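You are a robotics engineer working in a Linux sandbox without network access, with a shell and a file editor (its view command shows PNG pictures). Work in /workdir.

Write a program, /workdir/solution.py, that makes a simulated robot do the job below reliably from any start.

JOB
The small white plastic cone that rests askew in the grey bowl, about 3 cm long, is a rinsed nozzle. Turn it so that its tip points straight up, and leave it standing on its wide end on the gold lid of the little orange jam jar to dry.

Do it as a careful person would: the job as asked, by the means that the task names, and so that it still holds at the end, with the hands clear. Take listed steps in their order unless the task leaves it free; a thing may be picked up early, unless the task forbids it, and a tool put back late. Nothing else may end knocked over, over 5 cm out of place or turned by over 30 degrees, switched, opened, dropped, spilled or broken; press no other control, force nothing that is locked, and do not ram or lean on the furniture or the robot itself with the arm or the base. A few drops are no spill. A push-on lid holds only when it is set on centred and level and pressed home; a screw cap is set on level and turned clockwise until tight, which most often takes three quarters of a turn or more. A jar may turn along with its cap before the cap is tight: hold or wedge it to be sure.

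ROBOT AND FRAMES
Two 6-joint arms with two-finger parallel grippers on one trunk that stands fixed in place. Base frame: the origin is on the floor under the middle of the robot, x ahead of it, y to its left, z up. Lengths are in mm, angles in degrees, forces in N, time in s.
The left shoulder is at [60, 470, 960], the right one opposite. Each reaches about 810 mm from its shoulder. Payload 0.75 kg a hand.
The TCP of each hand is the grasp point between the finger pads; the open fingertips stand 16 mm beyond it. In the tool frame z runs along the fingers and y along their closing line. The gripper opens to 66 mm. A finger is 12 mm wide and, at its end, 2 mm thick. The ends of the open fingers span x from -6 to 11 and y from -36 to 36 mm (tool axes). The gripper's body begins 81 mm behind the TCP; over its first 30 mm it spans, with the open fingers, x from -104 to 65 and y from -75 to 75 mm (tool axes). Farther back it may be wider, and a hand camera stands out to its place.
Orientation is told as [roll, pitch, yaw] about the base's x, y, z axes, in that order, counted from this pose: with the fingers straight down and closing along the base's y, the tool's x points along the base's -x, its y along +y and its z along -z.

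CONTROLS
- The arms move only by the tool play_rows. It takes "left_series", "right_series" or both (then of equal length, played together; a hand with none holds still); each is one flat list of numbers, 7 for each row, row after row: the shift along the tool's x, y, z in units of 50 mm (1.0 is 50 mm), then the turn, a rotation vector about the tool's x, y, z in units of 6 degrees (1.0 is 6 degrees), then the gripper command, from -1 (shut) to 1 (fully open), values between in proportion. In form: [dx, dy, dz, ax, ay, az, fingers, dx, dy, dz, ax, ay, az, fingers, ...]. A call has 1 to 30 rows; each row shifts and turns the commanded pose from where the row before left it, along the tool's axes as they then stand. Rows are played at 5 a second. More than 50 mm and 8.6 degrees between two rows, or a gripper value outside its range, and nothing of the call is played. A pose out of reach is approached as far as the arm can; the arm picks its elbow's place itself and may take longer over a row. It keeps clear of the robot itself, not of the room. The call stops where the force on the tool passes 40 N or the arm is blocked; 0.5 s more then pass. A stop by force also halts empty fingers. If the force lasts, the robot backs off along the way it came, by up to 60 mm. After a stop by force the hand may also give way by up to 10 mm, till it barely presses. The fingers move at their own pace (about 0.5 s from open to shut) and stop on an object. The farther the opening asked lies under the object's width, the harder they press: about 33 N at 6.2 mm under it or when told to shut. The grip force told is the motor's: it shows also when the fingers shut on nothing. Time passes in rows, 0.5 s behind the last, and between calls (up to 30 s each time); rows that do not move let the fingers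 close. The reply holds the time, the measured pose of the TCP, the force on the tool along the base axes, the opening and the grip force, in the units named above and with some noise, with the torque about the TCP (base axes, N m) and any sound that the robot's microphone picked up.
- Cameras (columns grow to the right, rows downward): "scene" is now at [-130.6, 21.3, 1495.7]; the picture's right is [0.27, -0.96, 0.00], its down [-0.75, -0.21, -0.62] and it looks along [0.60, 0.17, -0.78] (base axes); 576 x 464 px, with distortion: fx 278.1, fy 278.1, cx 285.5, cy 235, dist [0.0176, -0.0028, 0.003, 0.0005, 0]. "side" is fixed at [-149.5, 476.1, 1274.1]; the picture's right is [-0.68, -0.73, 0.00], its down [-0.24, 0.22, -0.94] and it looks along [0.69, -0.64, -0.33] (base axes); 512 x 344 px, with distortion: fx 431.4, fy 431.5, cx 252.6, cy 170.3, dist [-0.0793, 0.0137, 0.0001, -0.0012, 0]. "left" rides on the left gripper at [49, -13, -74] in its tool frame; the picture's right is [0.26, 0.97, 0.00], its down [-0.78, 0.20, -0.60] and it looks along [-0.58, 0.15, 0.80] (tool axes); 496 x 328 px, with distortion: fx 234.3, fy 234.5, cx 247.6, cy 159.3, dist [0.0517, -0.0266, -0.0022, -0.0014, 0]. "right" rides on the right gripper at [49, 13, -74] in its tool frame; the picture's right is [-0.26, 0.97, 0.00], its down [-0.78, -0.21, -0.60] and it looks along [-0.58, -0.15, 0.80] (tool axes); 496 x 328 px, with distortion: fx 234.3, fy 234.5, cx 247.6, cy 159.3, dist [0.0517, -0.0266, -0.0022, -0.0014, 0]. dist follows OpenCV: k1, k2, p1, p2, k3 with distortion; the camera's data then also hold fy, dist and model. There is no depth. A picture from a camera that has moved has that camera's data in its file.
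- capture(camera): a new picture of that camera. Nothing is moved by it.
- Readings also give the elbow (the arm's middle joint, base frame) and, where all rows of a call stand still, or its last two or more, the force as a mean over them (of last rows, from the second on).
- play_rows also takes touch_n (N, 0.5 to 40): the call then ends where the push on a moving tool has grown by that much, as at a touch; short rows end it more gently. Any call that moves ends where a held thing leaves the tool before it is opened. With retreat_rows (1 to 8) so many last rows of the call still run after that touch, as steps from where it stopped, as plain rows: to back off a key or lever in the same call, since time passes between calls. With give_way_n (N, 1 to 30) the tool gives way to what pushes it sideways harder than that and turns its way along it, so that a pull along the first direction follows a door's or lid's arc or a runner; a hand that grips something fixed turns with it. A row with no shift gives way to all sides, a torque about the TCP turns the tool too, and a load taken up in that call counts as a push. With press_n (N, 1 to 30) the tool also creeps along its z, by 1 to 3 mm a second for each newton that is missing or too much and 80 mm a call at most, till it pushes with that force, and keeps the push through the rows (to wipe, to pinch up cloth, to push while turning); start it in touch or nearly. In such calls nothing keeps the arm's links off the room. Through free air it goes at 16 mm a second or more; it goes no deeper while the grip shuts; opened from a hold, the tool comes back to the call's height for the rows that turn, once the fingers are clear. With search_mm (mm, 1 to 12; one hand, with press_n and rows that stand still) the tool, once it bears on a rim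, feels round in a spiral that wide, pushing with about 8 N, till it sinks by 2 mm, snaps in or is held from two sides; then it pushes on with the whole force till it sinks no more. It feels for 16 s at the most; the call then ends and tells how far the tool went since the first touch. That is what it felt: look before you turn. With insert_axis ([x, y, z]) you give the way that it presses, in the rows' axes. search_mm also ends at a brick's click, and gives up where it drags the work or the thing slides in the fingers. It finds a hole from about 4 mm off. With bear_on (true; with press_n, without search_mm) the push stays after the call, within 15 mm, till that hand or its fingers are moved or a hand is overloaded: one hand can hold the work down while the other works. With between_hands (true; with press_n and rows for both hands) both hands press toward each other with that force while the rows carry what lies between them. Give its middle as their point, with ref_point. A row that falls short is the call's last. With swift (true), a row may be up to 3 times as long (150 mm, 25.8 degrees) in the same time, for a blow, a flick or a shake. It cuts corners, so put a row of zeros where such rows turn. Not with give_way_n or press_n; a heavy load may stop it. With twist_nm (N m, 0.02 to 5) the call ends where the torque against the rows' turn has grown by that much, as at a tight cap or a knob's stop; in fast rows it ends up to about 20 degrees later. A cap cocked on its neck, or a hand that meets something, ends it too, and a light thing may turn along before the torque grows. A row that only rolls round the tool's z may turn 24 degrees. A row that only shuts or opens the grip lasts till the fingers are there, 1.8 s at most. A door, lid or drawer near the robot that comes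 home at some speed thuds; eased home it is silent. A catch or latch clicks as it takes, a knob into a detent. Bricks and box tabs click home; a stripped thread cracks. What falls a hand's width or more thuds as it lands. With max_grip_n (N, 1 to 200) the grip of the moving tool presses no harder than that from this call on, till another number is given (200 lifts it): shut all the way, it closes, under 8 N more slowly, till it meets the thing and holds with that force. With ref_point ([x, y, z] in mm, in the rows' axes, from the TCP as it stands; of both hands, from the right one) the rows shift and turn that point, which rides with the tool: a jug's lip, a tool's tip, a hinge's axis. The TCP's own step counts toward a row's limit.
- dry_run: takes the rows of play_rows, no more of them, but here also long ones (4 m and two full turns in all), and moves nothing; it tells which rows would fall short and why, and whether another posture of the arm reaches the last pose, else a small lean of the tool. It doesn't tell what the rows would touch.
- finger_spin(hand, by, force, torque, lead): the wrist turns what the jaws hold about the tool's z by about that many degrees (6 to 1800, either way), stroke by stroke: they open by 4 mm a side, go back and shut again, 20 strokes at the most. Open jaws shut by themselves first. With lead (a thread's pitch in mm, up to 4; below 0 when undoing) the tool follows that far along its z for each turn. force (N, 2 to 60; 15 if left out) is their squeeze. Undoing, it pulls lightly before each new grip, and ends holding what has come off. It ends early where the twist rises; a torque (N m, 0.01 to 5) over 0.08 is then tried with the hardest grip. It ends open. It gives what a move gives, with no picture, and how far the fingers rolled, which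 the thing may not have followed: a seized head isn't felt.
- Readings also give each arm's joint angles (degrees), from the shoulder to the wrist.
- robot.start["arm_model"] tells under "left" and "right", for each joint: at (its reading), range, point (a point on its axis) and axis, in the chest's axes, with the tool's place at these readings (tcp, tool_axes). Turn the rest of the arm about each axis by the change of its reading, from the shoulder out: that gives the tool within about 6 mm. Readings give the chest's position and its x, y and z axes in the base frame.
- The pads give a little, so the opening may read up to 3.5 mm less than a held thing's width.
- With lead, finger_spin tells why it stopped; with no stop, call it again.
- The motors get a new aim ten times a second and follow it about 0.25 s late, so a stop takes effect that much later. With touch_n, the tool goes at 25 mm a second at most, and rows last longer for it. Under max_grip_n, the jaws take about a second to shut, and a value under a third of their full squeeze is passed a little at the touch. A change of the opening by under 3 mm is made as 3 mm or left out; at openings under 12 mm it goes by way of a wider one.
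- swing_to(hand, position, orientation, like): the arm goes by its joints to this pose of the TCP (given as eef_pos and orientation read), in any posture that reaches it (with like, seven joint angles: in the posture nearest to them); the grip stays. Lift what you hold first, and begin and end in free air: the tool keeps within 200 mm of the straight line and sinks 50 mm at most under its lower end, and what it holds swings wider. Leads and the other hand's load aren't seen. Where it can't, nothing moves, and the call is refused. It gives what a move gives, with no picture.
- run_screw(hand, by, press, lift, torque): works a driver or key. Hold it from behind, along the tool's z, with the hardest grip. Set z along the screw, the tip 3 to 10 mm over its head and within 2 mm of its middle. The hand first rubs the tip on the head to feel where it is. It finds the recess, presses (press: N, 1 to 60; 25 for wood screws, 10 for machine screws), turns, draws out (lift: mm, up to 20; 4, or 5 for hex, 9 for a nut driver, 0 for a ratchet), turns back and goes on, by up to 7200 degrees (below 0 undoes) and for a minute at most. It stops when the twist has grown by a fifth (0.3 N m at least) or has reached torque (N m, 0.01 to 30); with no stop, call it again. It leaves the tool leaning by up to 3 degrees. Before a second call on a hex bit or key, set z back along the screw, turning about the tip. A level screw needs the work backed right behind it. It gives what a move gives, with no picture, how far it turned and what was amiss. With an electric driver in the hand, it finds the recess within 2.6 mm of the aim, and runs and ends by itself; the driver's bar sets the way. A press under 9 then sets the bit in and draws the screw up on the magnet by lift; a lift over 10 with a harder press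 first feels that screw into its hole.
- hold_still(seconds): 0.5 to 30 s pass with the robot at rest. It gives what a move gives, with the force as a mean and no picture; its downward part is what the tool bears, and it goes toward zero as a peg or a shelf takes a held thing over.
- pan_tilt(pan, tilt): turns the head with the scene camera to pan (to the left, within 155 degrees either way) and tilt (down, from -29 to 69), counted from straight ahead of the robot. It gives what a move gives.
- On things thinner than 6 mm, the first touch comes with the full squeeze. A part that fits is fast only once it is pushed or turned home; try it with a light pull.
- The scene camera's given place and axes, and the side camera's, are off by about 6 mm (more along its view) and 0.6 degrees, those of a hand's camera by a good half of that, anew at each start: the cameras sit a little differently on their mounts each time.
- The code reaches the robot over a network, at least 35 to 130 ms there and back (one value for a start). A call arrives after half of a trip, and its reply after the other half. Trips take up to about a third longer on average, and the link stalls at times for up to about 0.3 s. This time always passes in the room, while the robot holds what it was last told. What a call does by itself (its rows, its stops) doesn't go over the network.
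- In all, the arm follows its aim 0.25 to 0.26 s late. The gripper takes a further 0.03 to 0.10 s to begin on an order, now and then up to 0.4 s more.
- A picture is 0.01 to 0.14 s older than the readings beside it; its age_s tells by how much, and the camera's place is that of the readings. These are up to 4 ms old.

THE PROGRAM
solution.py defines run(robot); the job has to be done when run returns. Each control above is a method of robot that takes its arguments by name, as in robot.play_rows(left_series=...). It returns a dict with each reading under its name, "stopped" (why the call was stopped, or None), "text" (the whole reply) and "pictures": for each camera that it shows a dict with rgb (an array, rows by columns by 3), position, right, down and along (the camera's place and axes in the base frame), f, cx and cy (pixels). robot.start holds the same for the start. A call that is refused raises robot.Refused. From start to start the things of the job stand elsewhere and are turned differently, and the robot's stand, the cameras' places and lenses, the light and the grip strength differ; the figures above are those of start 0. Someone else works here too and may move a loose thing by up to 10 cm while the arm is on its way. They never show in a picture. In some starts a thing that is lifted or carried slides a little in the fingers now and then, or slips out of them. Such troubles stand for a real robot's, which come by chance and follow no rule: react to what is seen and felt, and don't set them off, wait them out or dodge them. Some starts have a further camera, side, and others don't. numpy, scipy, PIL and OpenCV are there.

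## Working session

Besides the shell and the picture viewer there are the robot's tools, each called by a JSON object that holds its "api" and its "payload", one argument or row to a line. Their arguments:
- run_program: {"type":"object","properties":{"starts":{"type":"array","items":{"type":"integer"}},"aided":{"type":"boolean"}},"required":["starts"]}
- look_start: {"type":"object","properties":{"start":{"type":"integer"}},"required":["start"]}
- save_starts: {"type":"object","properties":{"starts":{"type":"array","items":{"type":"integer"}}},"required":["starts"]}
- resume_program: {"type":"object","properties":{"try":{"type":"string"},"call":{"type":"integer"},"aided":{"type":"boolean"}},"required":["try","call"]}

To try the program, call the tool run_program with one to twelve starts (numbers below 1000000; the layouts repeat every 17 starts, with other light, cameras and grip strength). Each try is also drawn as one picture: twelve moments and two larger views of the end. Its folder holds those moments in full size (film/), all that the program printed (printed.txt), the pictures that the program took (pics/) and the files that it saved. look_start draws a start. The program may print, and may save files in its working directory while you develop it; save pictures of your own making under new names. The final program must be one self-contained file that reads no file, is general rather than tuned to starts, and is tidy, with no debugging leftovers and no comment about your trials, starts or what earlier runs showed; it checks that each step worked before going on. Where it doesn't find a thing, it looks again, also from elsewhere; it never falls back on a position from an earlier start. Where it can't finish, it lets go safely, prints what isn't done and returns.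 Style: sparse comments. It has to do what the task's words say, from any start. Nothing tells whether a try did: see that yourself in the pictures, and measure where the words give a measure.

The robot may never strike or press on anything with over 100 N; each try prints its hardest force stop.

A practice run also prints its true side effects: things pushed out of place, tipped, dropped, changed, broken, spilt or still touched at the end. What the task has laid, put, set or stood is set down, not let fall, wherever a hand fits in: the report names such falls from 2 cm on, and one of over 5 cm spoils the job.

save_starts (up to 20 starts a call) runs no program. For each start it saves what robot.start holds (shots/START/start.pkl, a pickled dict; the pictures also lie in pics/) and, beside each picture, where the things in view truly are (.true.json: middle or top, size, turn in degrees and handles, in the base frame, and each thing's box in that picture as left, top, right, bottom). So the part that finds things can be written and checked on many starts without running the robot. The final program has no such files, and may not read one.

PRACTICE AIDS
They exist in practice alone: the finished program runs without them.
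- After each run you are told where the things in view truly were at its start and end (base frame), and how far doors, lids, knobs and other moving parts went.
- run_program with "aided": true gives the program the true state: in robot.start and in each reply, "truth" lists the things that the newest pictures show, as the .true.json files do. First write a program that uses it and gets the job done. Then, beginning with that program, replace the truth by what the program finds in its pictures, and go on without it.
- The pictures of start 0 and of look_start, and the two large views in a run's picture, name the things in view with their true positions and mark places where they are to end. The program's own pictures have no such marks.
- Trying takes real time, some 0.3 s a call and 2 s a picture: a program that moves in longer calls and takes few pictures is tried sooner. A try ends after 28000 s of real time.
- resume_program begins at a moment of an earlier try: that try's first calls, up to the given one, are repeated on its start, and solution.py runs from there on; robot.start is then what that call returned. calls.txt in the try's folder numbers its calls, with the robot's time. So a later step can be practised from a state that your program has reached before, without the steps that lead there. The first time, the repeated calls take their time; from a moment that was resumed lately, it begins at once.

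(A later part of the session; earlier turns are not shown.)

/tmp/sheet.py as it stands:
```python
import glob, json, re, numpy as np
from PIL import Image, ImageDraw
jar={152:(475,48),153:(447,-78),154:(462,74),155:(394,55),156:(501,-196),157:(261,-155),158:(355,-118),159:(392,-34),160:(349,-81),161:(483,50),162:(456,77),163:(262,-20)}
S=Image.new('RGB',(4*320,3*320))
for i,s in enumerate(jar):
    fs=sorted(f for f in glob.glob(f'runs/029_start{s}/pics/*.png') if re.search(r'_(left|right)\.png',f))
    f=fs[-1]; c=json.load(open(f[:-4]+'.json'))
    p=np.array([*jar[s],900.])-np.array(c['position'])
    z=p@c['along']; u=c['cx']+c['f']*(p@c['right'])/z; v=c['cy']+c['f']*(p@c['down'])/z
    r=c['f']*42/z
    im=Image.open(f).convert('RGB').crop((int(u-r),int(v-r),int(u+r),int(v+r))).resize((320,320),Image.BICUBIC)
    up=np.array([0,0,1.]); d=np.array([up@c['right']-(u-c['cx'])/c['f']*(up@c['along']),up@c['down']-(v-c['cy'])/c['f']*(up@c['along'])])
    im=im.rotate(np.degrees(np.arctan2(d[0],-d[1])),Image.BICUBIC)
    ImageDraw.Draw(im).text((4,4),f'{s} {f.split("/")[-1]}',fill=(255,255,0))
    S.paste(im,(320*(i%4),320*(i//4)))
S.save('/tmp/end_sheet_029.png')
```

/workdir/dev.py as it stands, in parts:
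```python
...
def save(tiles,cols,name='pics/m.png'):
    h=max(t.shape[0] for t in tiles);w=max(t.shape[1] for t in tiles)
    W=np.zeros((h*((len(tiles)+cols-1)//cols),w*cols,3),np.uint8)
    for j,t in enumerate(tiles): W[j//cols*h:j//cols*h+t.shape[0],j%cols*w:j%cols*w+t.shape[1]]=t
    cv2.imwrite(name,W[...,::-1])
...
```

View /tmp/end_sheet_029.png

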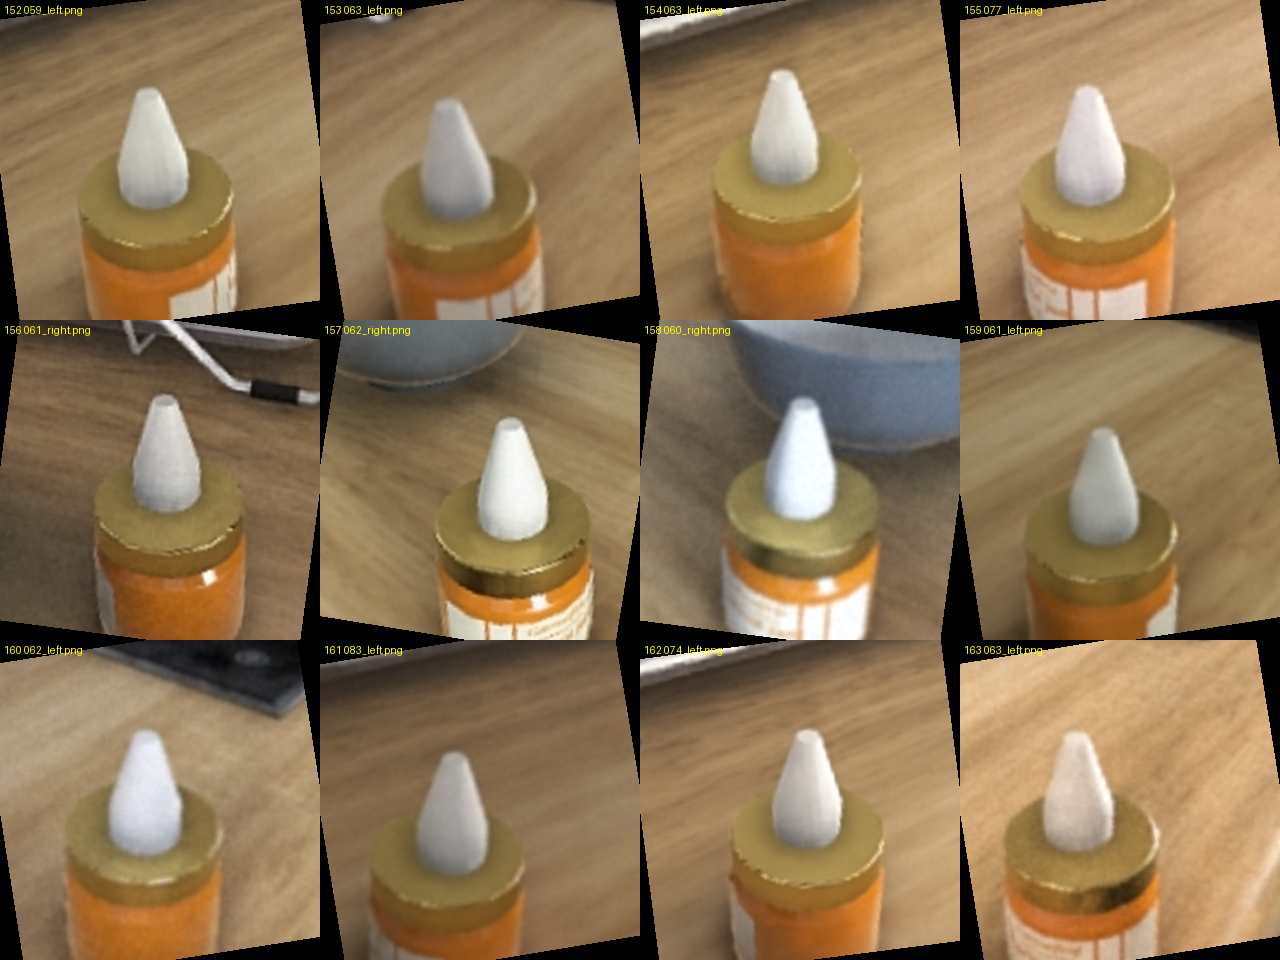

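{"api": "run_program", "payload": {
  "starts": [164,165,166,167,168,169,170,171,172,173,174,175]
}}

```text
start 164: the program ran to its end; ended at 96 s after 51 calls; force stops 0; side effects: none; picture: runs/030_start164/film.png
truly, at the start (base frame, mm): sealant nozzle middle [416.0, 265.0, 873.0], turned 179.0 degrees; apricot jam jar middle [453.0, 137.0, 872.0], turned 146.0 degrees; hob plus key middle [416.0, -478.0, 856.0], slid to -0.0 (shut 0.0, open 2.0); hob minus key middle [416.0, -423.0, 856.0], slid to -0.0 (shut 0.0, open 2.0); front ring key middle [416.0, -368.0, 856.0], slid to -0.0 (shut 0.0, open 2.0); back ring key middle [416.0, -313.0, 856.0], slid to -0.0 (shut 0.0, open 2.0); hob power key middle [416.0, -258.0, 856.0], slid to -0.0 (shut 0.0, open 2.0); bowl middle [410.0, 290.0, 880.0], turned -180.0 degrees; cutlery drawer middle [488.0, -327.0, 712.0], slid to 0.0 (shut 0.0, open 350.0); microwave door middle [546.0, -845.0, 983.0], turned to 0.0 degrees (shut 0.0, open 100.0)
truly, at the end (base frame, mm): sealant nozzle middle [454.0, 135.0, 907.0], turned 61.0 degrees; apricot jam jar middle [454.0, 136.0, 872.0], turned 147.0 degrees; hob minus key middle [416.0, -423.0, 856.0], slid to -0.0 (shut 0.0, open 2.0); hob plus key middle [416.0, -478.0, 856.0], slid to -0.0 (shut 0.0, open 2.0); front ring key middle [416.0, -368.0, 856.0], slid to -0.0 (shut 0.0, open 2.0); bowl middle [410.0, 290.0, 880.0], turned -180.0 degrees; back ring key middle [416.0, -313.0, 856.0], slid to -0.0 (shut 0.0, open 2.0); hob power key middle [416.0, -258.0, 856.0], slid to -0.0 (shut 0.0, open 2.0)
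truly, parts that move: hob plus key slides from 0 (shut) to 2 (open) mm: -0 at the start, -0 to -0 on the way, -0 at the end; hob minus key slides from 0 (shut) to 2 (open) mm: -0 at the start, -0 to -0 on the way, -0 at the end; front ring key slides from 0 (shut) to 2 (open) mm: -0 at the start, -0 to -0 on the way, -0 at the end; back ring key slides from 0 (shut) to 2 (open) mm: -0 at the start, -0 to -0 on the way, -0 at the end; hob power key slides from 0 (shut) to 2 (open) mm: -0 at the start, -0 to -0 on the way, -0 at the end; cutlery drawer slides from 0 (shut) to 350 (open) mm: 0 at the start, 0 to 0 on the way, 0 at the end; microwave door turns from 0 (shut) to 100 (open) degrees: 0 at the start, 0 to 0 on the way, 0 at the end; tap spout turns from -28 (shut) to 28 (open) degrees: 0 at the start, 0 to 0 on the way, 0 at the end
The nozzle stands on the lid.

start 165: the program ran to its end; ended at 104 s after 56 calls; force stops 0; side effects: none; picture: runs/030_start165/film.png
truly, at the start (base frame, mm): sealant nozzle middle [466.0, -88.0, 873.0], turned 179.0 degrees; apricot jam jar middle [368.0, -200.0, 872.0], turned 151.0 degrees; back ring key middle [466.0, -363.0, 856.0], slid to -0.0 (shut 0.0, open 2.0); hob power key middle [466.0, -308.0, 856.0], slid to -0.0 (shut 0.0, open 2.0); front ring key middle [466.0, -418.0, 856.0], slid to -0.0 (shut 0.0, open 2.0); bowl middle [460.0, -63.0, 880.0], turned -180.0 degrees; hob minus key middle [466.0, -473.0, 856.0], slid to -0.0 (shut 0.0, open 2.0); hob plus key middle [466.0, -528.0, 856.0], slid to -0.0 (shut 0.0, open 2.0); cutlery drawer middle [538.0, -377.0, 712.0], slid to 0.0 (shut 0.0, open 350.0)
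truly, at the end (base frame, mm): sealant nozzle middle [372.0, -199.0, 907.0], turned 93.0 degrees; apricot jam jar middle [368.0, -200.0, 872.0], turned 151.0 degrees; hob minus key middle [466.0, -473.0, 856.0], slid to -0.0 (shut 0.0, open 2.0); front ring key middle [466.0, -418.0, 856.0], slid to -0.0 (shut 0.0, open 2.0); hob plus key middle [466.0, -528.0, 856.0], slid to -0.0 (shut 0.0, open 2.0); back ring key middle [466.0, -363.0, 856.0], slid to -0.0 (shut 0.0, open 2.0); hob power key middle [466.0, -308.0, 856.0], slid to -0.0 (shut 0.0, open 2.0)
truly, parts that move: back ring key slides from 0 (shut) to 2 (open) mm: -0 at the start, -0 to -0 on the way, -0 at the end; hob power key slides from 0 (shut) to 2 (open) mm: -0 at the start, -0 to -0 on the way, -0 at the end; front ring key slides from 0 (shut) to 2 (open) mm: -0 at the start, -0 to -0 on the way, -0 at the end; hob minus key slides from 0 (shut) to 2 (open) mm: -0 at the start, -0 to -0 on the way, -0 at the end; hob plus key slides from 0 (shut) to 2 (open) mm: -0 at the start, -0 to -0 on the way, -0 at the end; cutlery drawer slides from 0 (shut) to 350 (open) mm: 0 at the start, 0 to 0 on the way, 0 at the end; right sink cupboard door turns from 0 (shut) to 100 (open) degrees: 0 at the start, 0 to 0 on the way, 0 at the end
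The nozzle stands on the lid.

start 166: the program ran to its end; ended at 92 s after 53 calls; force stops 0; side effects: none; picture: runs/030_start166/film.png
truly, at the start (base frame, mm): sealant nozzle middle [416.0, -2.0, 873.0], turned 179.0 degrees; apricot jam jar middle [384.0, -159.0, 872.0], turned 159.0 degrees; bowl middle [410.0, 23.0, 880.0], turned 180.0 degrees; hob power key middle [416.0, -258.0, 856.0], slid to -0.0 (shut 0.0, open 2.0); back ring key middle [416.0, -313.0, 856.0], slid to -0.0 (shut 0.0, open 2.0); front ring key middle [416.0, -368.0, 856.0], slid to -0.0 (shut 0.0, open 2.0); hob minus key middle [416.0, -423.0, 856.0], slid to -0.0 (shut 0.0, open 2.0); hob plus key middle [416.0, -478.0, 856.0], slid to -0.0 (shut 0.0, open 2.0)
truly, at the end (base frame, mm): sealant nozzle middle [382.0, -159.0, 907.0], turned 109.0 degrees; apricot jam jar middle [384.0, -159.0, 872.0], turned 159.0 degrees; hob minus key middle [416.0, -423.0, 856.0], slid to -0.0 (shut 0.0, open 2.0); hob plus key middle [416.0, -478.0, 856.0], slid to -0.0 (shut 0.0, open 2.0); front ring key middle [416.0, -368.0, 856.0], slid to -0.0 (shut 0.0, open 2.0); back ring key middle [416.0, -313.0, 856.0], slid to -0.0 (shut 0.0, open 2.0); hob power key middle [416.0, -258.0, 856.0], slid to -0.0 (shut 0.0, open 2.0)
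truly, parts that move: hob power key slides from 0 (shut) to 2 (open) mm: -0 at the start, -0 to -0 on the way, -0 at the end; back ring key slides from 0 (shut) to 2 (open) mm: -0 at the start, -0 to -0 on the way, -0 at the end; front ring key slides from 0 (shut) to 2 (open) mm: -0 at the start, -0 to -0 on the way, -0 at the end; hob minus key slides from 0 (shut) to 2 (open) mm: -0 at the start, -0 to -0 on the way, -0 at the end; hob plus key slides from 0 (shut) to 2 (open) mm: -0 at the start, -0 to -0 on the way, -0 at the end; cutlery drawer slides from 0 (shut) to 350 (open) mm: 0 at the start, 0 to 0 on the way, 0 at the end; right sink cupboard door turns from 0 (shut) to 100 (open) degrees: 0 at the start, 0 to 0 on the way, 0 at the end
The nozzle stands on the lid.

start 167: the program ran to its end; ended at 93 s after 51 calls; force stops 0; side effects: none; picture: runs/030_start167/film.png
truly, at the start (base frame, mm): sealant nozzle middle [366.0, -118.0, 873.0], turned 179.0 degrees; apricot jam jar middle [290.0, -210.0, 872.0], turned -152.0 degrees; back ring key middle [366.0, -363.0, 856.0], slid to -0.0 (shut 0.0, open 2.0); front ring key middle [366.0, -418.0, 856.0], slid to -0.0 (shut 0.0, open 2.0); hob power key middle [366.0, -308.0, 856.0], slid to -0.0 (shut 0.0, open 2.0); hob minus key middle [366.0, -473.0, 856.0], slid to -0.0 (shut 0.0, open 2.0); hob plus key middle [366.0, -528.0, 856.0], slid to -0.0 (shut 0.0, open 2.0); bowl middle [360.0, -93.0, 880.0], turned -180.0 degrees; tap spout middle [714.0, 473.0, 902.0], turned to 0.0 degrees (shut -28.0, open 28.0); kitchen tap middle [756.0, 514.0, 943.0], turned to -0.0 degrees (shut 0.0, open 28.0); cutlery drawer middle [438.0, -377.0, 712.0], slid to 0.0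 (shut 0.0, open 350.0)
truly, at the end (base frame, mm): sealant nozzle middle [293.0, -210.0, 907.0], turned 55.0 degrees; apricot jam jar middle [291.0, -210.0, 872.0], turned -152.0 degrees; hob minus key middle [366.0, -473.0, 856.0], slid to -0.0 (shut 0.0, open 2.0); front ring key middle [366.0, -418.0, 856.0], slid to -0.0 (shut 0.0, open 2.0); hob plus key middle [366.0, -528.0, 856.0], slid to -0.0 (shut 0.0, open 2.0); back ring key middle [366.0, -363.0, 856.0], slid to -0.0 (shut 0.0, open 2.0); hob power key middle [366.0, -308.0, 856.0], slid to -0.0 (shut 0.0, open 2.0); cutlery drawer middle [438.0, -377.0, 712.0], slid to 0.0 (shut 0.0, open 350.0); bowl middle [360.0, -93.0, 880.0], turned -180.0 degrees; tap spout middle [714.0, 473.0, 902.0], turned to 0.0 degrees (shut -28.0, open 28.0)
truly, parts that move: back ring key slides from 0 (shut) to 2 (open) mm: -0 at the start, -0 to -0 on the way, -0 at the end; front ring key slides from 0 (shut) to 2 (open) mm: -0 at the start, -0 to -0 on the way, -0 at the end; hob power key slides from 0 (shut) to 2 (open) mm: -0 at the start, -0 to -0 on the way, -0 at the end; hob minus key slides from 0 (shut) to 2 (open) mm: -0 at the start, -0 to -0 on the way, -0 at the end; hob plus key slides from 0 (shut) to 2 (open) mm: -0 at the start, -0 to -0 on the way, -0 at the end; tap spout turns from -28 (shut) to 28 (open) degrees: 0 at the start, 0 to 0 on the way, 0 at the end; kitchen tap turns from 0 (shut) to 28 (open) degrees: -0 at the start, -0 to -0 on the way, -0 at the end; cutlery drawer slides from 0 (shut) to 350 (open) mm: 0 at the start, 0 to 0 on the way, 0 at the end
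The nozzle stands on the lid.

start 168: the program ran to its end; ended at 106 s after 53 calls; force stops 0; side effects: none; picture: runs/030_start168/film.png
truly, at the start (base frame, mm): sealant nozzle middle [366.0, 192.0, 873.0], turned 179.0 degrees; apricot jam jar middle [346.0, 56.0, 872.0], turned 144.0 degrees; bowl middle [360.0, 217.0, 880.0], turned 180.0 degrees; hob power key middle [366.0, -308.0, 856.0], slid to -0.0 (shut 0.0, open 2.0); tap spout middle [715.0, 473.0, 902.0], turned to 0.0 degrees (shut -28.0, open 28.0); back ring key middle [366.0, -363.0, 856.0], slid to -0.0 (shut 0.0, open 2.0); kitchen tap middle [756.0, 513.0, 943.0], turned to -0.0 degrees (shut 0.0, open 28.0); dish rack middle [703.0, -12.0, 988.0], turned -90.0 degrees; cutlery cup middle [788.0, 100.0, 948.0], turned -90.0 degrees
truly, at the end (base frame, mm): sealant nozzle middle [348.0, 55.0, 907.0], turned 79.0 degrees; apricot jam jar middle [346.0, 56.0, 872.0], turned 144.0 degrees; hob minus key middle [366.0, -473.0, 856.0], slid to -0.0 (shut 0.0, open 2.0); front ring key middle [366.0, -418.0, 856.0], slid to -0.0 (shut 0.0, open 2.0); hob plus key middle [366.0, -528.0, 856.0], slid to -0.0 (shut 0.0, open 2.0); back ring key middle [366.0, -363.0, 856.0], slid to -0.0 (shut 0.0, open 2.0); hob power key middle [366.0, -308.0, 856.0], slid to -0.0 (shut 0.0, open 2.0); bowl middle [360.0, 217.0, 880.0], turned 180.0 degrees; cutlery drawer middle [438.0, -377.0, 712.0], slid to 0.0 (shut 0.0, open 350.0); tap spout middle [715.0, 473.0, 902.0], turned to 0.0 degrees (shut -28.0, open 28.0)
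truly, parts that move: hob power key slides from 0 (shut) to 2 (open) mm: -0 at the start, -0 to -0 on the way, -0 at the end; tap spout turns from -28 (shut) to 28 (open) degrees: 0 at the start, 0 to 0 on the way, 0 at the end; back ring key slides from 0 (shut) to 2 (open) mm: -0 at the start, -0 to -0 on the way, -0 at the end; kitchen tap turns from 0 (shut) to 28 (open) degrees: -0 at the start, -0 to -0 on the way, -0 at the end; front ring key slides from 0 (shut) to 2 (open) mm: -0 at the start, -0 to -0 on the way, -0 at the end; cutlery drawer slides from 0 (shut) to 350 (open) mm: 0 at the start, 0 to 0 on the way, 0 at the end; hob minus key slides from 0 (shut) to 2 (open) mm: -0 at the start, -0 to -0 on the way, -0 at the end; hob plus key slides from 0 (shut) to 2 (open) mm: -0 at the start, -0 to -0 on the way, -0 at the end
The nozzle stands on the lid.

start 169: the program ran to its end; ended at 104 s after 54 calls; force stops 0; side effects: none; picture: runs/030_start169/film.png
truly, at the start (base frame, mm): sealant nozzle middle [466.0, 203.0, 873.0], turned 179.0 degrees; apricot jam jar middle [474.0, 48.0, 872.0], turned -30.0 degrees; bowl middle [460.0, 228.0, 880.0], turned 180.0 degrees; hob power key middle [466.0, -308.0, 856.0], slid to -0.0 (shut 0.0, open 2.0)
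truly, at the end (base frame, mm): sealant nozzle middle [475.0, 44.0, 907.0], turned 67.0 degrees; apricot jam jar middle [474.0, 47.0, 872.0], turned -29.0 degrees; hob minus key middle [466.0, -473.0, 856.0], slid to -0.0 (shut 0.0, open 2.0); front ring key middle [466.0, -418.0, 856.0], slid to -0.0 (shut 0.0, open 2.0); hob plus key middle [466.0, -528.0, 856.0], slid to -0.0 (shut 0.0, open 2.0); back ring key middle [466.0, -363.0, 856.0], slid to -0.0 (shut 0.0, open 2.0); bowl middle [460.0, 228.0, 880.0], turned 180.0 degrees
truly, parts that move: hob power key slides from 0 (shut) to 2 (open) mm: -0 at the start, -0 to -0 on the way, -0 at the end; tap spout turns from -28 (shut) to 28 (open) degrees: 0 at the start, 0 to 0 on the way, 0 at the end; hob minus key slides from 0 (shut) to 2 (open) mm: -0 at the start, -0 to -0 on the way, -0 at the end; front ring key slides from 0 (shut) to 2 (open) mm: -0 at the start, -0 to -0 on the way, -0 at the end; hob plus key slides from 0 (shut) to 2 (open) mm: -0 at the start, -0 to -0 on the way, -0 at the end; back ring key slides from 0 (shut) to 2 (open) mm: -0 at the start, -0 to -0 on the way, -0 at the end
The nozzle stands on the lid.

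start 170: the program ran to its end; ended at 102 s after 50 calls; force stops 0; side effects: none; picture: runs/030_start170/film.png
truly, at the start (base frame, mm): sealant nozzle middle [466.0, 174.0, 873.0], turned 179.0 degrees; apricot jam jar middle [447.0, -78.0, 872.0], turned -70.0 degrees; bowl middle [460.0, 199.0, 880.0], turned -180.0 degrees; hob power key middle [466.0, -358.0, 856.0], slid to -0.0 (shut 0.0, open 2.0); back ring key middle [466.0, -413.0, 856.0], slid to -0.0 (shut 0.0, open 2.0)
truly, at the end (base frame, mm): sealant nozzle middle [444.0, -78.0, 907.0], turned 37.0 degrees; apricot jam jar middle [447.0, -78.0, 872.0], turned -70.0 degrees; front ring key middle [466.0, -468.0, 856.0], slid to -0.0 (shut 0.0, open 2.0); back ring key middle [466.0, -413.0, 856.0], slid to -0.0 (shut 0.0, open 2.0); hob minus key middle [466.0, -523.0, 856.0], slid to -0.0 (shut 0.0, open 2.0); hob power key middle [466.0, -358.0, 856.0], slid to -0.0 (shut 0.0, open 2.0); hob plus key middle [466.0, -578.0, 856.0], slid to -0.0 (shut 0.0, open 2.0); bowl middle [460.0, 199.0, 880.0], turned -180.0 degrees
truly, parts that move: hob power key slides from 0 (shut) to 2 (open) mm: -0 at the start, -0 to -0 on the way, -0 at the end; back ring key slides from 0 (shut) to 2 (open) mm: -0 at the start, -0 to -0 on the way, -0 at the end; front ring key slides from 0 (shut) to 2 (open) mm: -0 at the start, -0 to -0 on the way, -0 at the end; hob minus key slides from 0 (shut) to 2 (open) mm: -0 at the start, -0 to -0 on the way, -0 at the end; hob plus key slides from 0 (shut) to 2 (open) mm: -0 at the start, -0 to -0 on the way, -0 at the end; tap spout turns from -28 (shut) to 28 (open) degrees: 0 at the start, 0 to 0 on the way, 0 at the end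; cutlery drawer slides from 0 (shut) to 350 (open) mm: 0 at the start, 0 to 0 on the way, 0 at the end
The nozzle stands on the lid.

start 171: the program ran to its end; ended at 99 s after 49 calls; force stops 0; side effects: none; picture: runs/030_start171/film.png
truly, at the start (base frame, mm): sealant nozzle middle [416.0, 219.0, 873.0], turned 179.0 degrees; apricot jam jar middle [462.0, 74.0, 872.0], turned 49.0 degrees; bowl middle [410.0, 244.0, 880.0], turned -180.0 degrees; hob power key middle [416.0, -308.0, 856.0], slid to -0.0 (shut 0.0, open 2.0); back ring key middle [416.0, -363.0, 856.0], slid to -0.0 (shut 0.0, open 2.0)
truly, at the end (base frame, mm): sealant nozzle middle [461.0, 74.0, 907.0], turned 54.0 degrees; apricot jam jar middle [462.0, 74.0, 872.0], turned 49.0 degrees; hob minus key middle [416.0, -473.0, 856.0], slid to -0.0 (shut 0.0, open 2.0); front ring key middle [416.0, -418.0, 856.0], slid to -0.0 (shut 0.0, open 2.0); hob plus key middle [416.0, -528.0, 856.0], slid to -0.0 (shut 0.0, open 2.0); back ring key middle [416.0, -363.0, 856.0], slid to -0.0 (shut 0.0, open 2.0); hob power key middle [416.0, -308.0, 856.0], slid to -0.0 (shut 0.0, open 2.0); bowl middle [410.0, 244.0, 880.0], turned -180.0 degrees; cutlery drawer middle [488.0, -377.0, 712.0], slid to 0.0 (shut 0.0, open 350.0)
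truly, parts that move: hob power key slides from 0 (shut) to 2 (open) mm: -0 at the start, -0 to -0 on the way, -0 at the end; back ring key slides from 0 (shut) to 2 (open) mm: -0 at the start, -0 to -0 on the way, -0 at the end; hob minus key slides from 0 (shut) to 2 (open) mm: -0 at the start, -0 to -0 on the way, -0 at the end; front ring key slides from 0 (shut) to 2 (open) mm: -0 at the start, -0 to -0 on the way, -0 at the end; hob plus key slides from 0 (shut) to 2 (open) mm: -0 at the start, -0 to -0 on the way, -0 at the end; cutlery drawer slides from 0 (shut) to 350 (open) mm: 0 at the start, 0 to 0 on the way, 0 at the end; tap spout turns from -28 (shut) to 28 (open) degrees: 0 at the start, 0 to 0 on the way, 0 at the end
The nozzle stands on the lid.

start 172: the program ran to its end; ended at 126 s after 63 calls; force stops 0; side effects: none; picture: runs/030_start172/film.png
truly, at the start (base frame, mm): sealant nozzle middle [416.0, 202.0, 873.0], turned 179.0 degrees; apricot jam jar middle [394.0, 55.0, 872.0], turned 174.0 degrees; bowl middle [410.0, 227.0, 880.0], turned 180.0 degrees; tap spout middle [765.0, 473.0, 902.0], turned to 0.0 degrees (shut -28.0, open 28.0); back ring key middle [416.0, -363.0, 856.0], slid to -0.0 (shut 0.0, open 2.0); kitchen tap middle [806.0, 513.0, 943.0], turned to -0.0 degrees (shut 0.0, open 28.0)
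truly, at the end (base frame, mm): sealant nozzle middle [393.0, 55.0, 907.0], turned -158.0 degrees; apricot jam jar middle [394.0, 55.0, 872.0], turned 174.0 degrees; hob minus key middle [416.0, -473.0, 856.0], slid to -0.0 (shut 0.0, open 2.0); front ring key middle [416.0, -418.0, 856.0], slid to -0.0 (shut 0.0, open 2.0); hob plus key middle [416.0, -528.0, 856.0], slid to -0.0 (shut 0.0, open 2.0); back ring key middle [416.0, -363.0, 856.0], slid to -0.0 (shut 0.0, open 2.0); hob power key middle [416.0, -308.0, 856.0], slid to -0.0 (shut 0.0, open 2.0); bowl middle [410.0, 227.0, 880.0], turned 180.0 degrees; cutlery drawer middle [488.0, -377.0, 712.0], slid to 0.0 (shut 0.0, open 350.0)
truly, parts that move: tap spout turns from -28 (shut) to 28 (open) degrees: 0 at the start, 0 to 0 on the way, 0 at the end; back ring key slides from 0 (shut) to 2 (open) mm: -0 at the start, -0 to -0 on the way, -0 at the end; kitchen tap turns from 0 (shut) to 28 (open) degrees: -0 at the start, -0 to -0 on the way, -0 at the end; hob minus key slides from 0 (shut) to 2 (open) mm: -0 at the start, -0 to -0 on the way, -0 at the end; front ring key slides from 0 (shut) to 2 (open) mm: -0 at the start, -0 to -0 on the way, -0 at the end; hob plus key slides from 0 (shut) to 2 (open) mm: -0 at the start, -0 to -0 on the way, -0 at the end; cutlery drawer slides from 0 (shut) to 350 (open) mm: 0 at the start, 0 to 0 on the way, 0 at the end; hob power key slides from 0 (shut) to 2 (open) mm: -0 at the start, -0 to -0 on the way, -0 at the end
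Setback: the nozzle has moved.
The nozzle stands on the lid.

start 173: the program ran to its end; ended at 94 s after 48 calls; force stops 0; side effects: none; picture: runs/030_start173/film.png
truly, at the start (base frame, mm): sealant nozzle middle [466.0, -114.0, 873.0], turned 179.0 degrees; apricot jam jar middle [501.0, -196.0, 872.0], turned 157.0 degrees; bowl middle [460.0, -89.0, 880.0], turned -180.0 degrees; hob power key middle [466.0, -308.0, 856.0], slid to -0.0 (shut 0.0, open 2.0); back ring key middle [466.0, -363.0, 856.0], slid to -0.0 (shut 0.0, open 2.0); front ring key middle [466.0, -418.0, 856.0], slid to -0.0 (shut 0.0, open 2.0)
truly, at the end (base frame, mm): sealant nozzle middle [500.0, -197.0, 907.0], turned 82.0 degrees; apricot jam jar middle [501.0, -196.0, 872.0], turned 157.0 degrees; hob minus key middle [466.0, -473.0, 856.0], slid to -0.0 (shut 0.0, open 2.0); front ring key middle [466.0, -418.0, 856.0], slid to -0.0 (shut 0.0, open 2.0); hob plus key middle [466.0, -528.0, 856.0], slid to -0.0 (shut 0.0, open 2.0); back ring key middle [466.0, -363.0, 856.0], slid to -0.0 (shut 0.0, open 2.0); hob power key middle [466.0, -308.0, 856.0], slid to -0.0 (shut 0.0, open 2.0)
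truly, parts that move: hob power key slides from 0 (shut) to 2 (open) mm: -0 at the start, -0 to -0 on the way, -0 at the end; back ring key slides from 0 (shut) to 2 (open) mm: -0 at the start, -0 to -0 on the way, -0 at the end; front ring key slides from 0 (shut) to 2 (open) mm: -0 at the start, -0 to -0 on the way, -0 at the end; cutlery drawer slides from 0 (shut) to 350 (open) mm: 0 at the start, 0 to 0 on the way, 0 at the end; right sink cupboard door turns from 0 (shut) to 100 (open) degrees: 0 at the start, 0 to 0 on the way, 0 at the end; hob minus key slides from 0 (shut) to 2 (open) mm: -0 at the start, -0 to -0 on the way, -0 at the end; hob plus key slides from 0 (shut) to 2 (open) mm: -0 at the start, -0 to -0 on the way, -0 at the end
The nozzle stands on the lid.

start 174: the program ran to its end; ended at 97 s after 50 calls; force stops 0; side effects: none; picture: runs/030_start174/film.png
truly, at the start (base frame, mm): sealant nozzle middle [366.0, -12.0, 873.0], turned 179.0 degrees; apricot jam jar middle [261.0, -155.0, 872.0], turned -10.0 degrees; bowl middle [360.0, 13.0, 880.0], turned -180.0 degrees; hob power key middle [366.0, -258.0, 856.0], slid to -0.0 (shut 0.0, open 2.0); back ring key middle [366.0, -313.0, 856.0], slid to -0.0 (shut 0.0, open 2.0); front ring key middle [366.0, -368.0, 856.0], slid to -0.0 (shut 0.0, open 2.0); hob minus key middle [366.0, -423.0, 856.0], slid to -0.0 (shut 0.0, open 2.0); hob plus key middle [366.0, -478.0, 856.0], slid to -0.0 (shut 0.0, open 2.0); cutlery drawer middle [438.0, -327.0, 712.0], slid to 0.0 (shut 0.0, open 350.0); dish rack middle [703.0, 38.0, 988.0], turned -90.0 degrees
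truly, at the end (base frame, mm): sealant nozzle middle [261.0, -156.0, 907.0], turned 73.0 degrees; apricot jam jar middle [261.0, -155.0, 872.0], turned -11.0 degrees; hob minus key middle [366.0, -423.0, 856.0], slid to -0.0 (shut 0.0, open 2.0); hob plus key middle [366.0, -478.0, 856.0], slid to -0.0 (shut 0.0, open 2.0); front ring key middle [366.0, -368.0, 856.0], slid to -0.0 (shut 0.0, open 2.0); back ring key middle [366.0, -313.0, 856.0], slid to -0.0 (shut 0.0, open 2.0); hob power key middle [366.0, -258.0, 856.0], slid to -0.0 (shut 0.0, open 2.0); cutlery drawer middle [438.0, -327.0, 712.0], slid to 0.0 (shut 0.0, open 350.0); tap spout middle [714.0, 523.0, 902.0], turned to 0.0 degrees (shut -28.0, open 28.0)
truly, parts that move: hob power key slides from 0 (shut) to 2 (open) mm: -0 at the start, -0 to -0 on the way, -0 at the end; back ring key slides from 0 (shut) to 2 (open) mm: -0 at the start, -0 to -0 on the way, -0 at the end; front ring key slides from 0 (shut) to 2 (open) mm: -0 at the start, -0 to -0 on the way, -0 at the end; hob minus key slides from 0 (shut) to 2 (open) mm: -0 at the start, -0 to -0 on the way, -0 at the end; hob plus key slides from 0 (shut) to 2 (open) mm: -0 at the start, -0 to -0 on the way, -0 at the end; cutlery drawer slides from 0 (shut) to 350 (open) mm: 0 at the start, 0 to 0 on the way, 0 at the end; tap spout turns from -28 (shut) to 28 (open) degrees: 0 at the start, 0 to 0 on the way, 0 at the end; right sink cupboard door turns from 0 (shut) to 100 (open) degrees: 0 at the start, 0 to 0 on the way, 0 at the end
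The nozzle stands on the lid.

start 175: the program ran to its end; ended at 91 s after 47 calls; force stops 0; side effects: none; picture: runs/030_start175/film.png
truly, at the start (base frame, mm): sealant nozzle middle [466.0, -84.0, 873.0], turned 179.0 degrees; apricot jam jar middle [355.0, -118.0, 872.0], turned -83.0 degrees; hob power key middle [466.0, -258.0, 856.0], slid to -0.0 (shut 0.0, open 2.0); back ring key middle [466.0, -313.0, 856.0], slid to -0.0 (shut 0.0, open 2.0); front ring key middle [466.0, -368.0, 856.0], slid to -0.0 (shut 0.0, open 2.0); bowl middle [460.0, -59.0, 880.0], turned -180.0 degrees; hob minus key middle [466.0, -423.0, 856.0], slid to -0.0 (shut 0.0, open 2.0); hob plus key middle [466.0, -478.0, 856.0], slid to -0.0 (shut 0.0, open 2.0); cutlery drawer middle [538.0, -327.0, 712.0], slid to 0.0 (shut 0.0, open 350.0)
truly, at the end (base frame, mm): sealant nozzle middle [356.0, -120.0, 907.0], turned 83.0 degrees; apricot jam jar middle [355.0, -119.0, 872.0], turned -83.0 degrees; hob minus key middle [466.0, -423.0, 856.0], slid to -0.0 (shut 0.0, open 2.0); hob plus key middle [466.0, -478.0, 856.0], slid to -0.0 (shut 0.0, open 2.0); front ring key middle [466.0, -368.0, 856.0], slid to -0.0 (shut 0.0, open 2.0); back ring key middle [466.0, -313.0, 856.0], slid to -0.0 (shut 0.0, open 2.0); hob power key middle [466.0, -258.0, 856.0], slid to -0.0 (shut 0.0, open 2.0)
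truly, parts that move: hob power key slides from 0 (shut) to 2 (open) mm: -0 at the start, -0 to -0 on the way, -0 at the end; back ring key slides from 0 (shut) to 2 (open) mm: -0 at the start, -0 to -0 on the way, -0 at the end; front ring key slides from 0 (shut) to 2 (open) mm: -0 at the start, -0 to -0 on the way, -0 at the end; hob minus key slides from 0 (shut) to 2 (open) mm: -0 at the start, -0 to -0 on the way, -0 at the end; hob plus key slides from 0 (shut) to 2 (open) mm: -0 at the start, -0 to -0 on the way, -0 at the end; cutlery drawer slides from 0 (shut) to 350 (open) mm: 0 at the start, 0 to 0 on the way, 0 at the end
The nozzle stands on the lid.
```

```bash
cd /workdir && sed -e 's/^jar=.*/jar={164:(454,136),165:(368,-200),166:(384,-159),167:(291,-210),168:(346,56),169:(474,47),170:(447,-78),171:(462,74),172:(394,55),173:(501,-196),174:(261,-155),175:(355,-119)}/' -e 's/029/030/g' /tmp/sheet.py > /tmp/sheet2.py && python /tmp/sheet2.py
cat > /tmp/moved.py <<'E'
import glob,re
from PIL import Image, ImageDraw
runs=['029_start155','029_start161','029_start162','030_start172']
S=Image.new('RGB',(4*400,4*265))
for j,r in enumerate(runs):
    fs=sorted(f for f in glob.glob(f'runs/{r}/pics/*.png') if re.search(r'_(left|right)\.png',f) and '000_' not in f)
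    for i,f in enumerate(fs[1:5]):
        im=Image.open(f).convert('RGB').resize((400,265),Image.BICUBIC)
        ImageDraw.Draw(im).text((4,4),f'{r} {f.split("/")[-1]}',fill=(255,255,0))
        S.paste(im,(400*i,265*j))
S.save('/tmp/moved_sheet.png')
E
python /tmp/moved.py; grep -n -B22 -A3 "has moved" solution.py | sed -n 1,90p; cmp solution.py solution_final_v4.py && echo unchanged
```

```text
532-    points = np.vstack(parts)
533-    return points, 0.07 * (FINGER[0, 0] - points[:, 2])
534-
535-
536-class Arm:
537-    """One arm: its kinematics, and moves that make up for the play that friction leaves in the joints."""
538-
539-    JOINTS = [0, 1, 3, 4, 5, 6]
540-
541-    def __init__(self, robot, side):
542-        self.robot, self.side = robot, side
543-        self.sign = 1 if side == "left" else -1
544-        model = robot.start["arm_model"][side]
545-        chest = Pose(robot.start["chest position"], np.array(robot.start["chest axes"]).T)
546-        self.zero = np.radians(model["at"])[self.JOINTS]
547-        self.limits = np.radians(model["range"])[self.JOINTS]
548-        self.points = chest(np.array(model["point"])[self.JOINTS])
549-        self.axes = unit(np.array(model["axis"])[self.JOINTS] @ chest.R.T)
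550-        self.home = chest @ Pose(model["tcp"], Rotation.from_matrix(np.array(model["tool_axes"]).T).as_matrix())
551-        self.shoulder, elbow, wrist = self.points[[1, 2, 4]]
552-        self.stretch = length(elbow - self.shoulder) + length(wrist - elbow)
553-        self.wrist = self.home.inverse()(wrist)
554:        # Reading minus command of each joint after it has moved down (row 0) or up (row 1).
555-        self.lag = np.radians([[0.15, 1.4, 0.4, 0.1, 0.4, 0.15], [-0.15, -0.6, -0.5, -0.1, -0.1, -0.15]])
556-        self.q = self.zero
557-        self.read(robot.start)
--
1025-        """Picks the arm, and gives the lean and the hand's pose of its grip."""
1026-        floor = Pose(nozzle(body_points(NOZZLE))[:, 2].min() * UP)
1027-        things = {"bowl": self.surroundings(self.rim @ Pose(-RIM_HEIGHT * UP), 0, 12),
1028-                  "lid": self.surroundings(floor.shifted(-JAR_HEIGHT * UP), 6, -3),
1029-                  "counter": self.surroundings(floor, 2, 4)}[support]
1030-        arm, plan = self.arm, plan_pick(self.arm, nozzle, things, self.outlook(self.arm))
1031-        if plan[0] < -8:
1032-            other = self.arms[arm is self.arms[0]]
1033-            second = plan_pick(other, nozzle, things, self.outlook(other))
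1034-            if second[0] > plan[0]:
1035-                arm, plan = other, second
1036-        if plan[2] is None:
1037-            raise Trouble("the fingers find no way to the nozzle")
1038-        self.use(arm)
1039-        return plan[1:]
1040-
1041-    def follow(self, nozzle, in_bowl, near):
1042-        """The nozzle's pose in a new picture, taken on the way to it."""
1043-        view = self.arm.look()
1044-        if in_bowl:
1045-            in_rim = self.rim.inverse() @ nozzle
1046-            if not near and not self.see_rim(view, 22):
1047:                raise Trouble("the bowl has moved")
1048-            nozzle = self.rim @ in_rim
1049-            seen, score = refine_along(self.inside_bowl(view), NOZZLE, nozzle, 1.5, 0.4, 1)
1050-        else:
1051-            start = nozzle if near else find_shifted(view, nozzle, 16)
1052-            seen, score = refine_along(view, NOZZLE, start, 1.5, 1.5, 1)
1053-        if score < 0.4 or length(seen.p - nozzle.p) > (5 if near or in_bowl else 25):
1054:            raise Trouble("the nozzle has moved")
1055-        return seen
1056-
1057-    def take(self, nozzle, support):
unchanged
```

View /tmp/end_sheet_030.png

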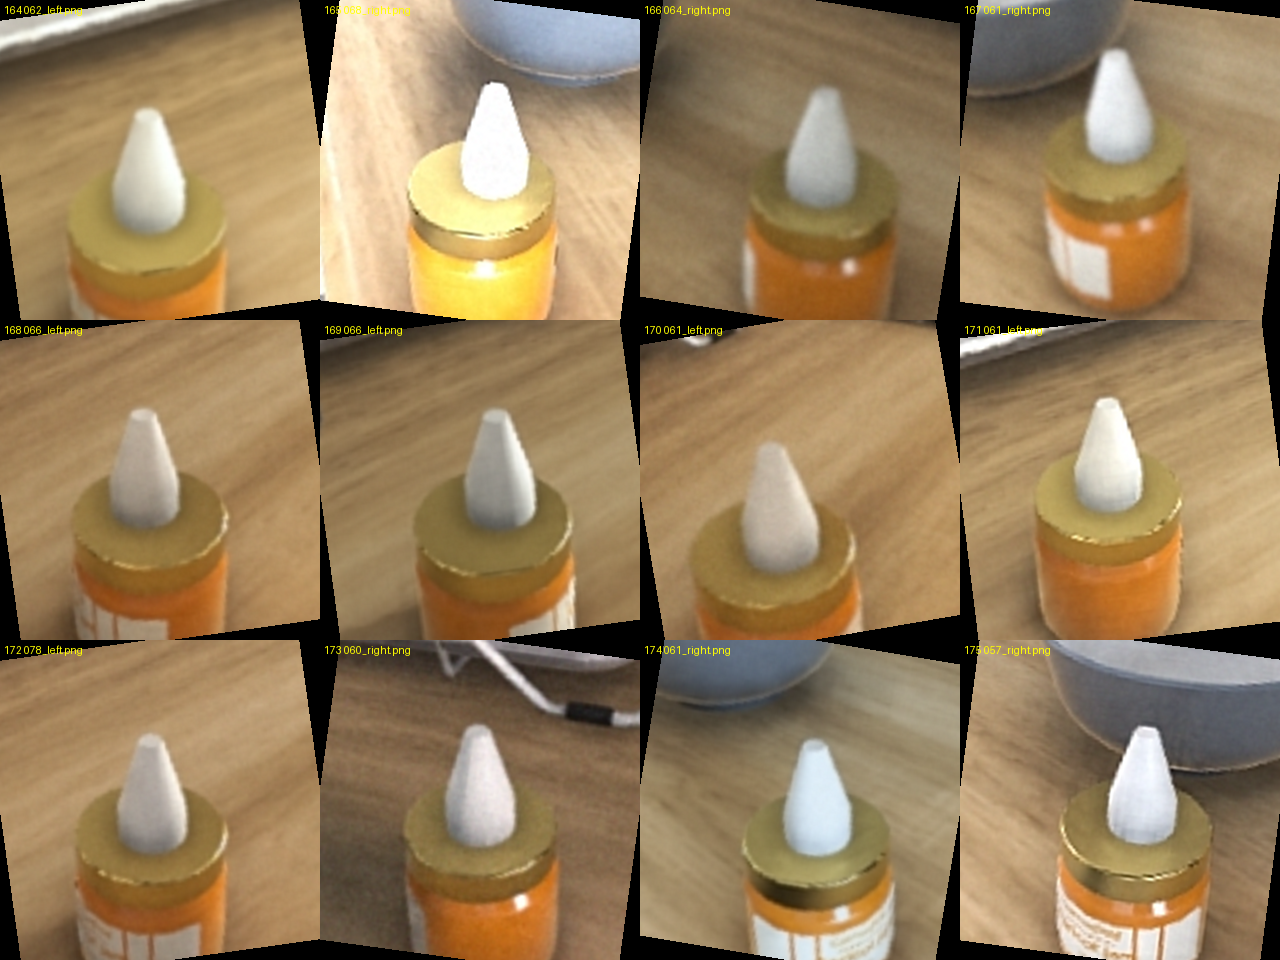

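View /tmp/moved_sheet.png

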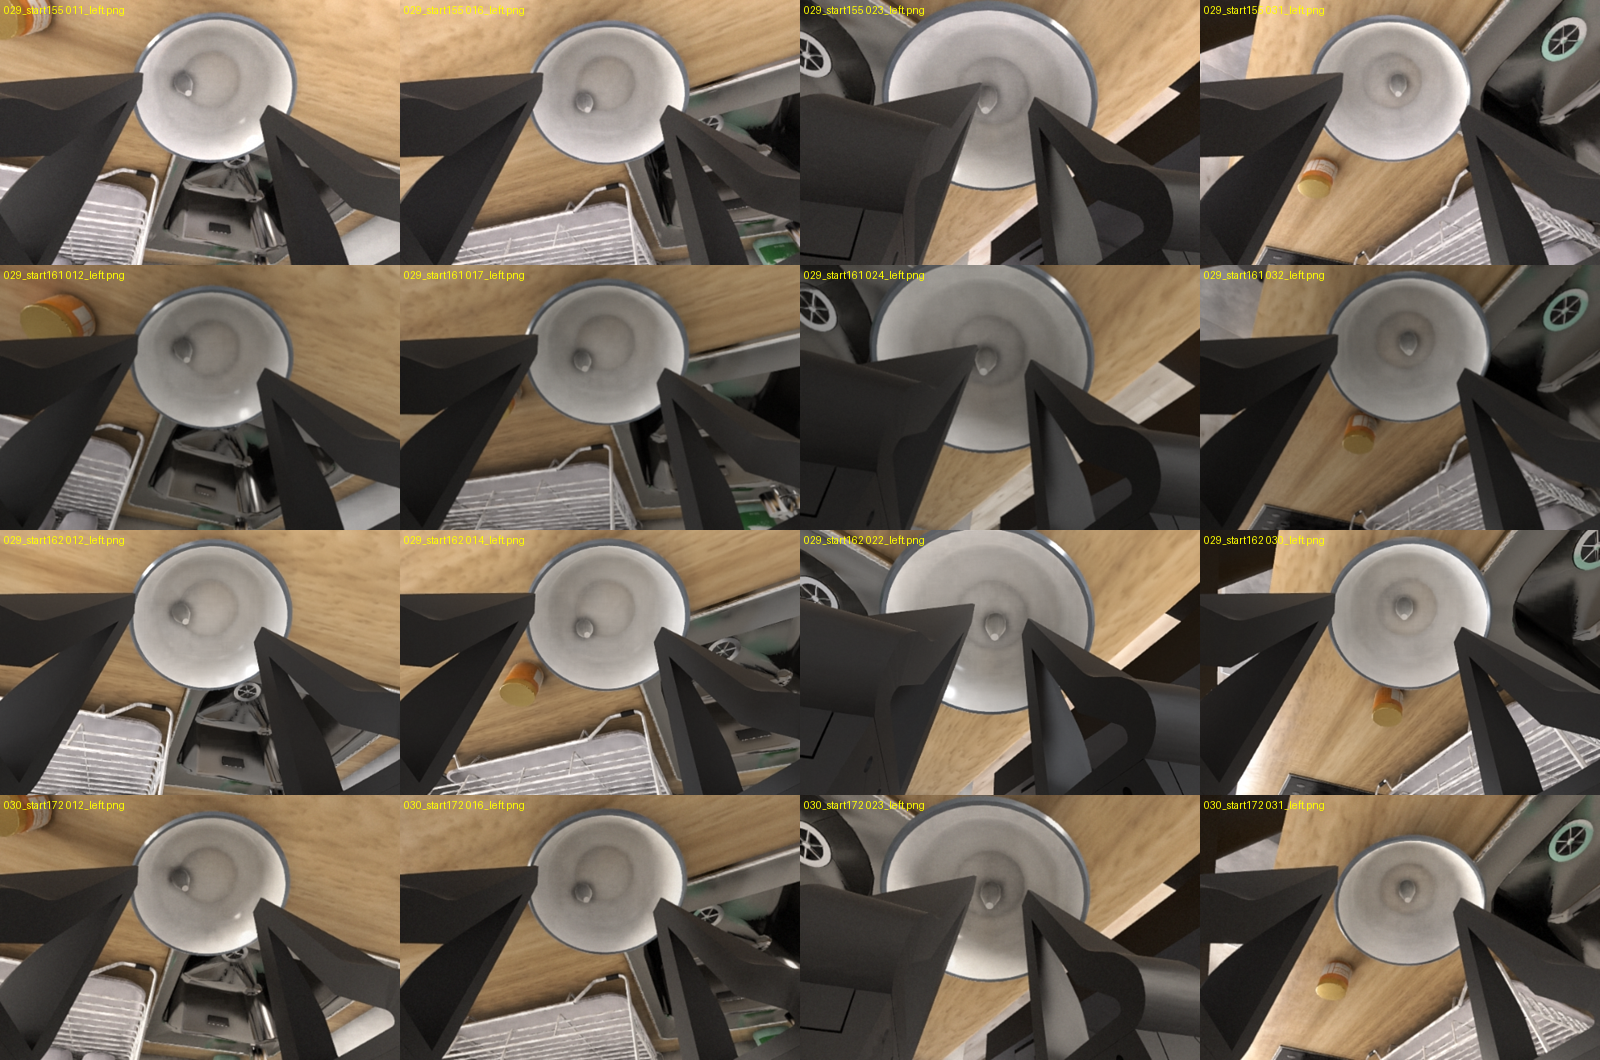

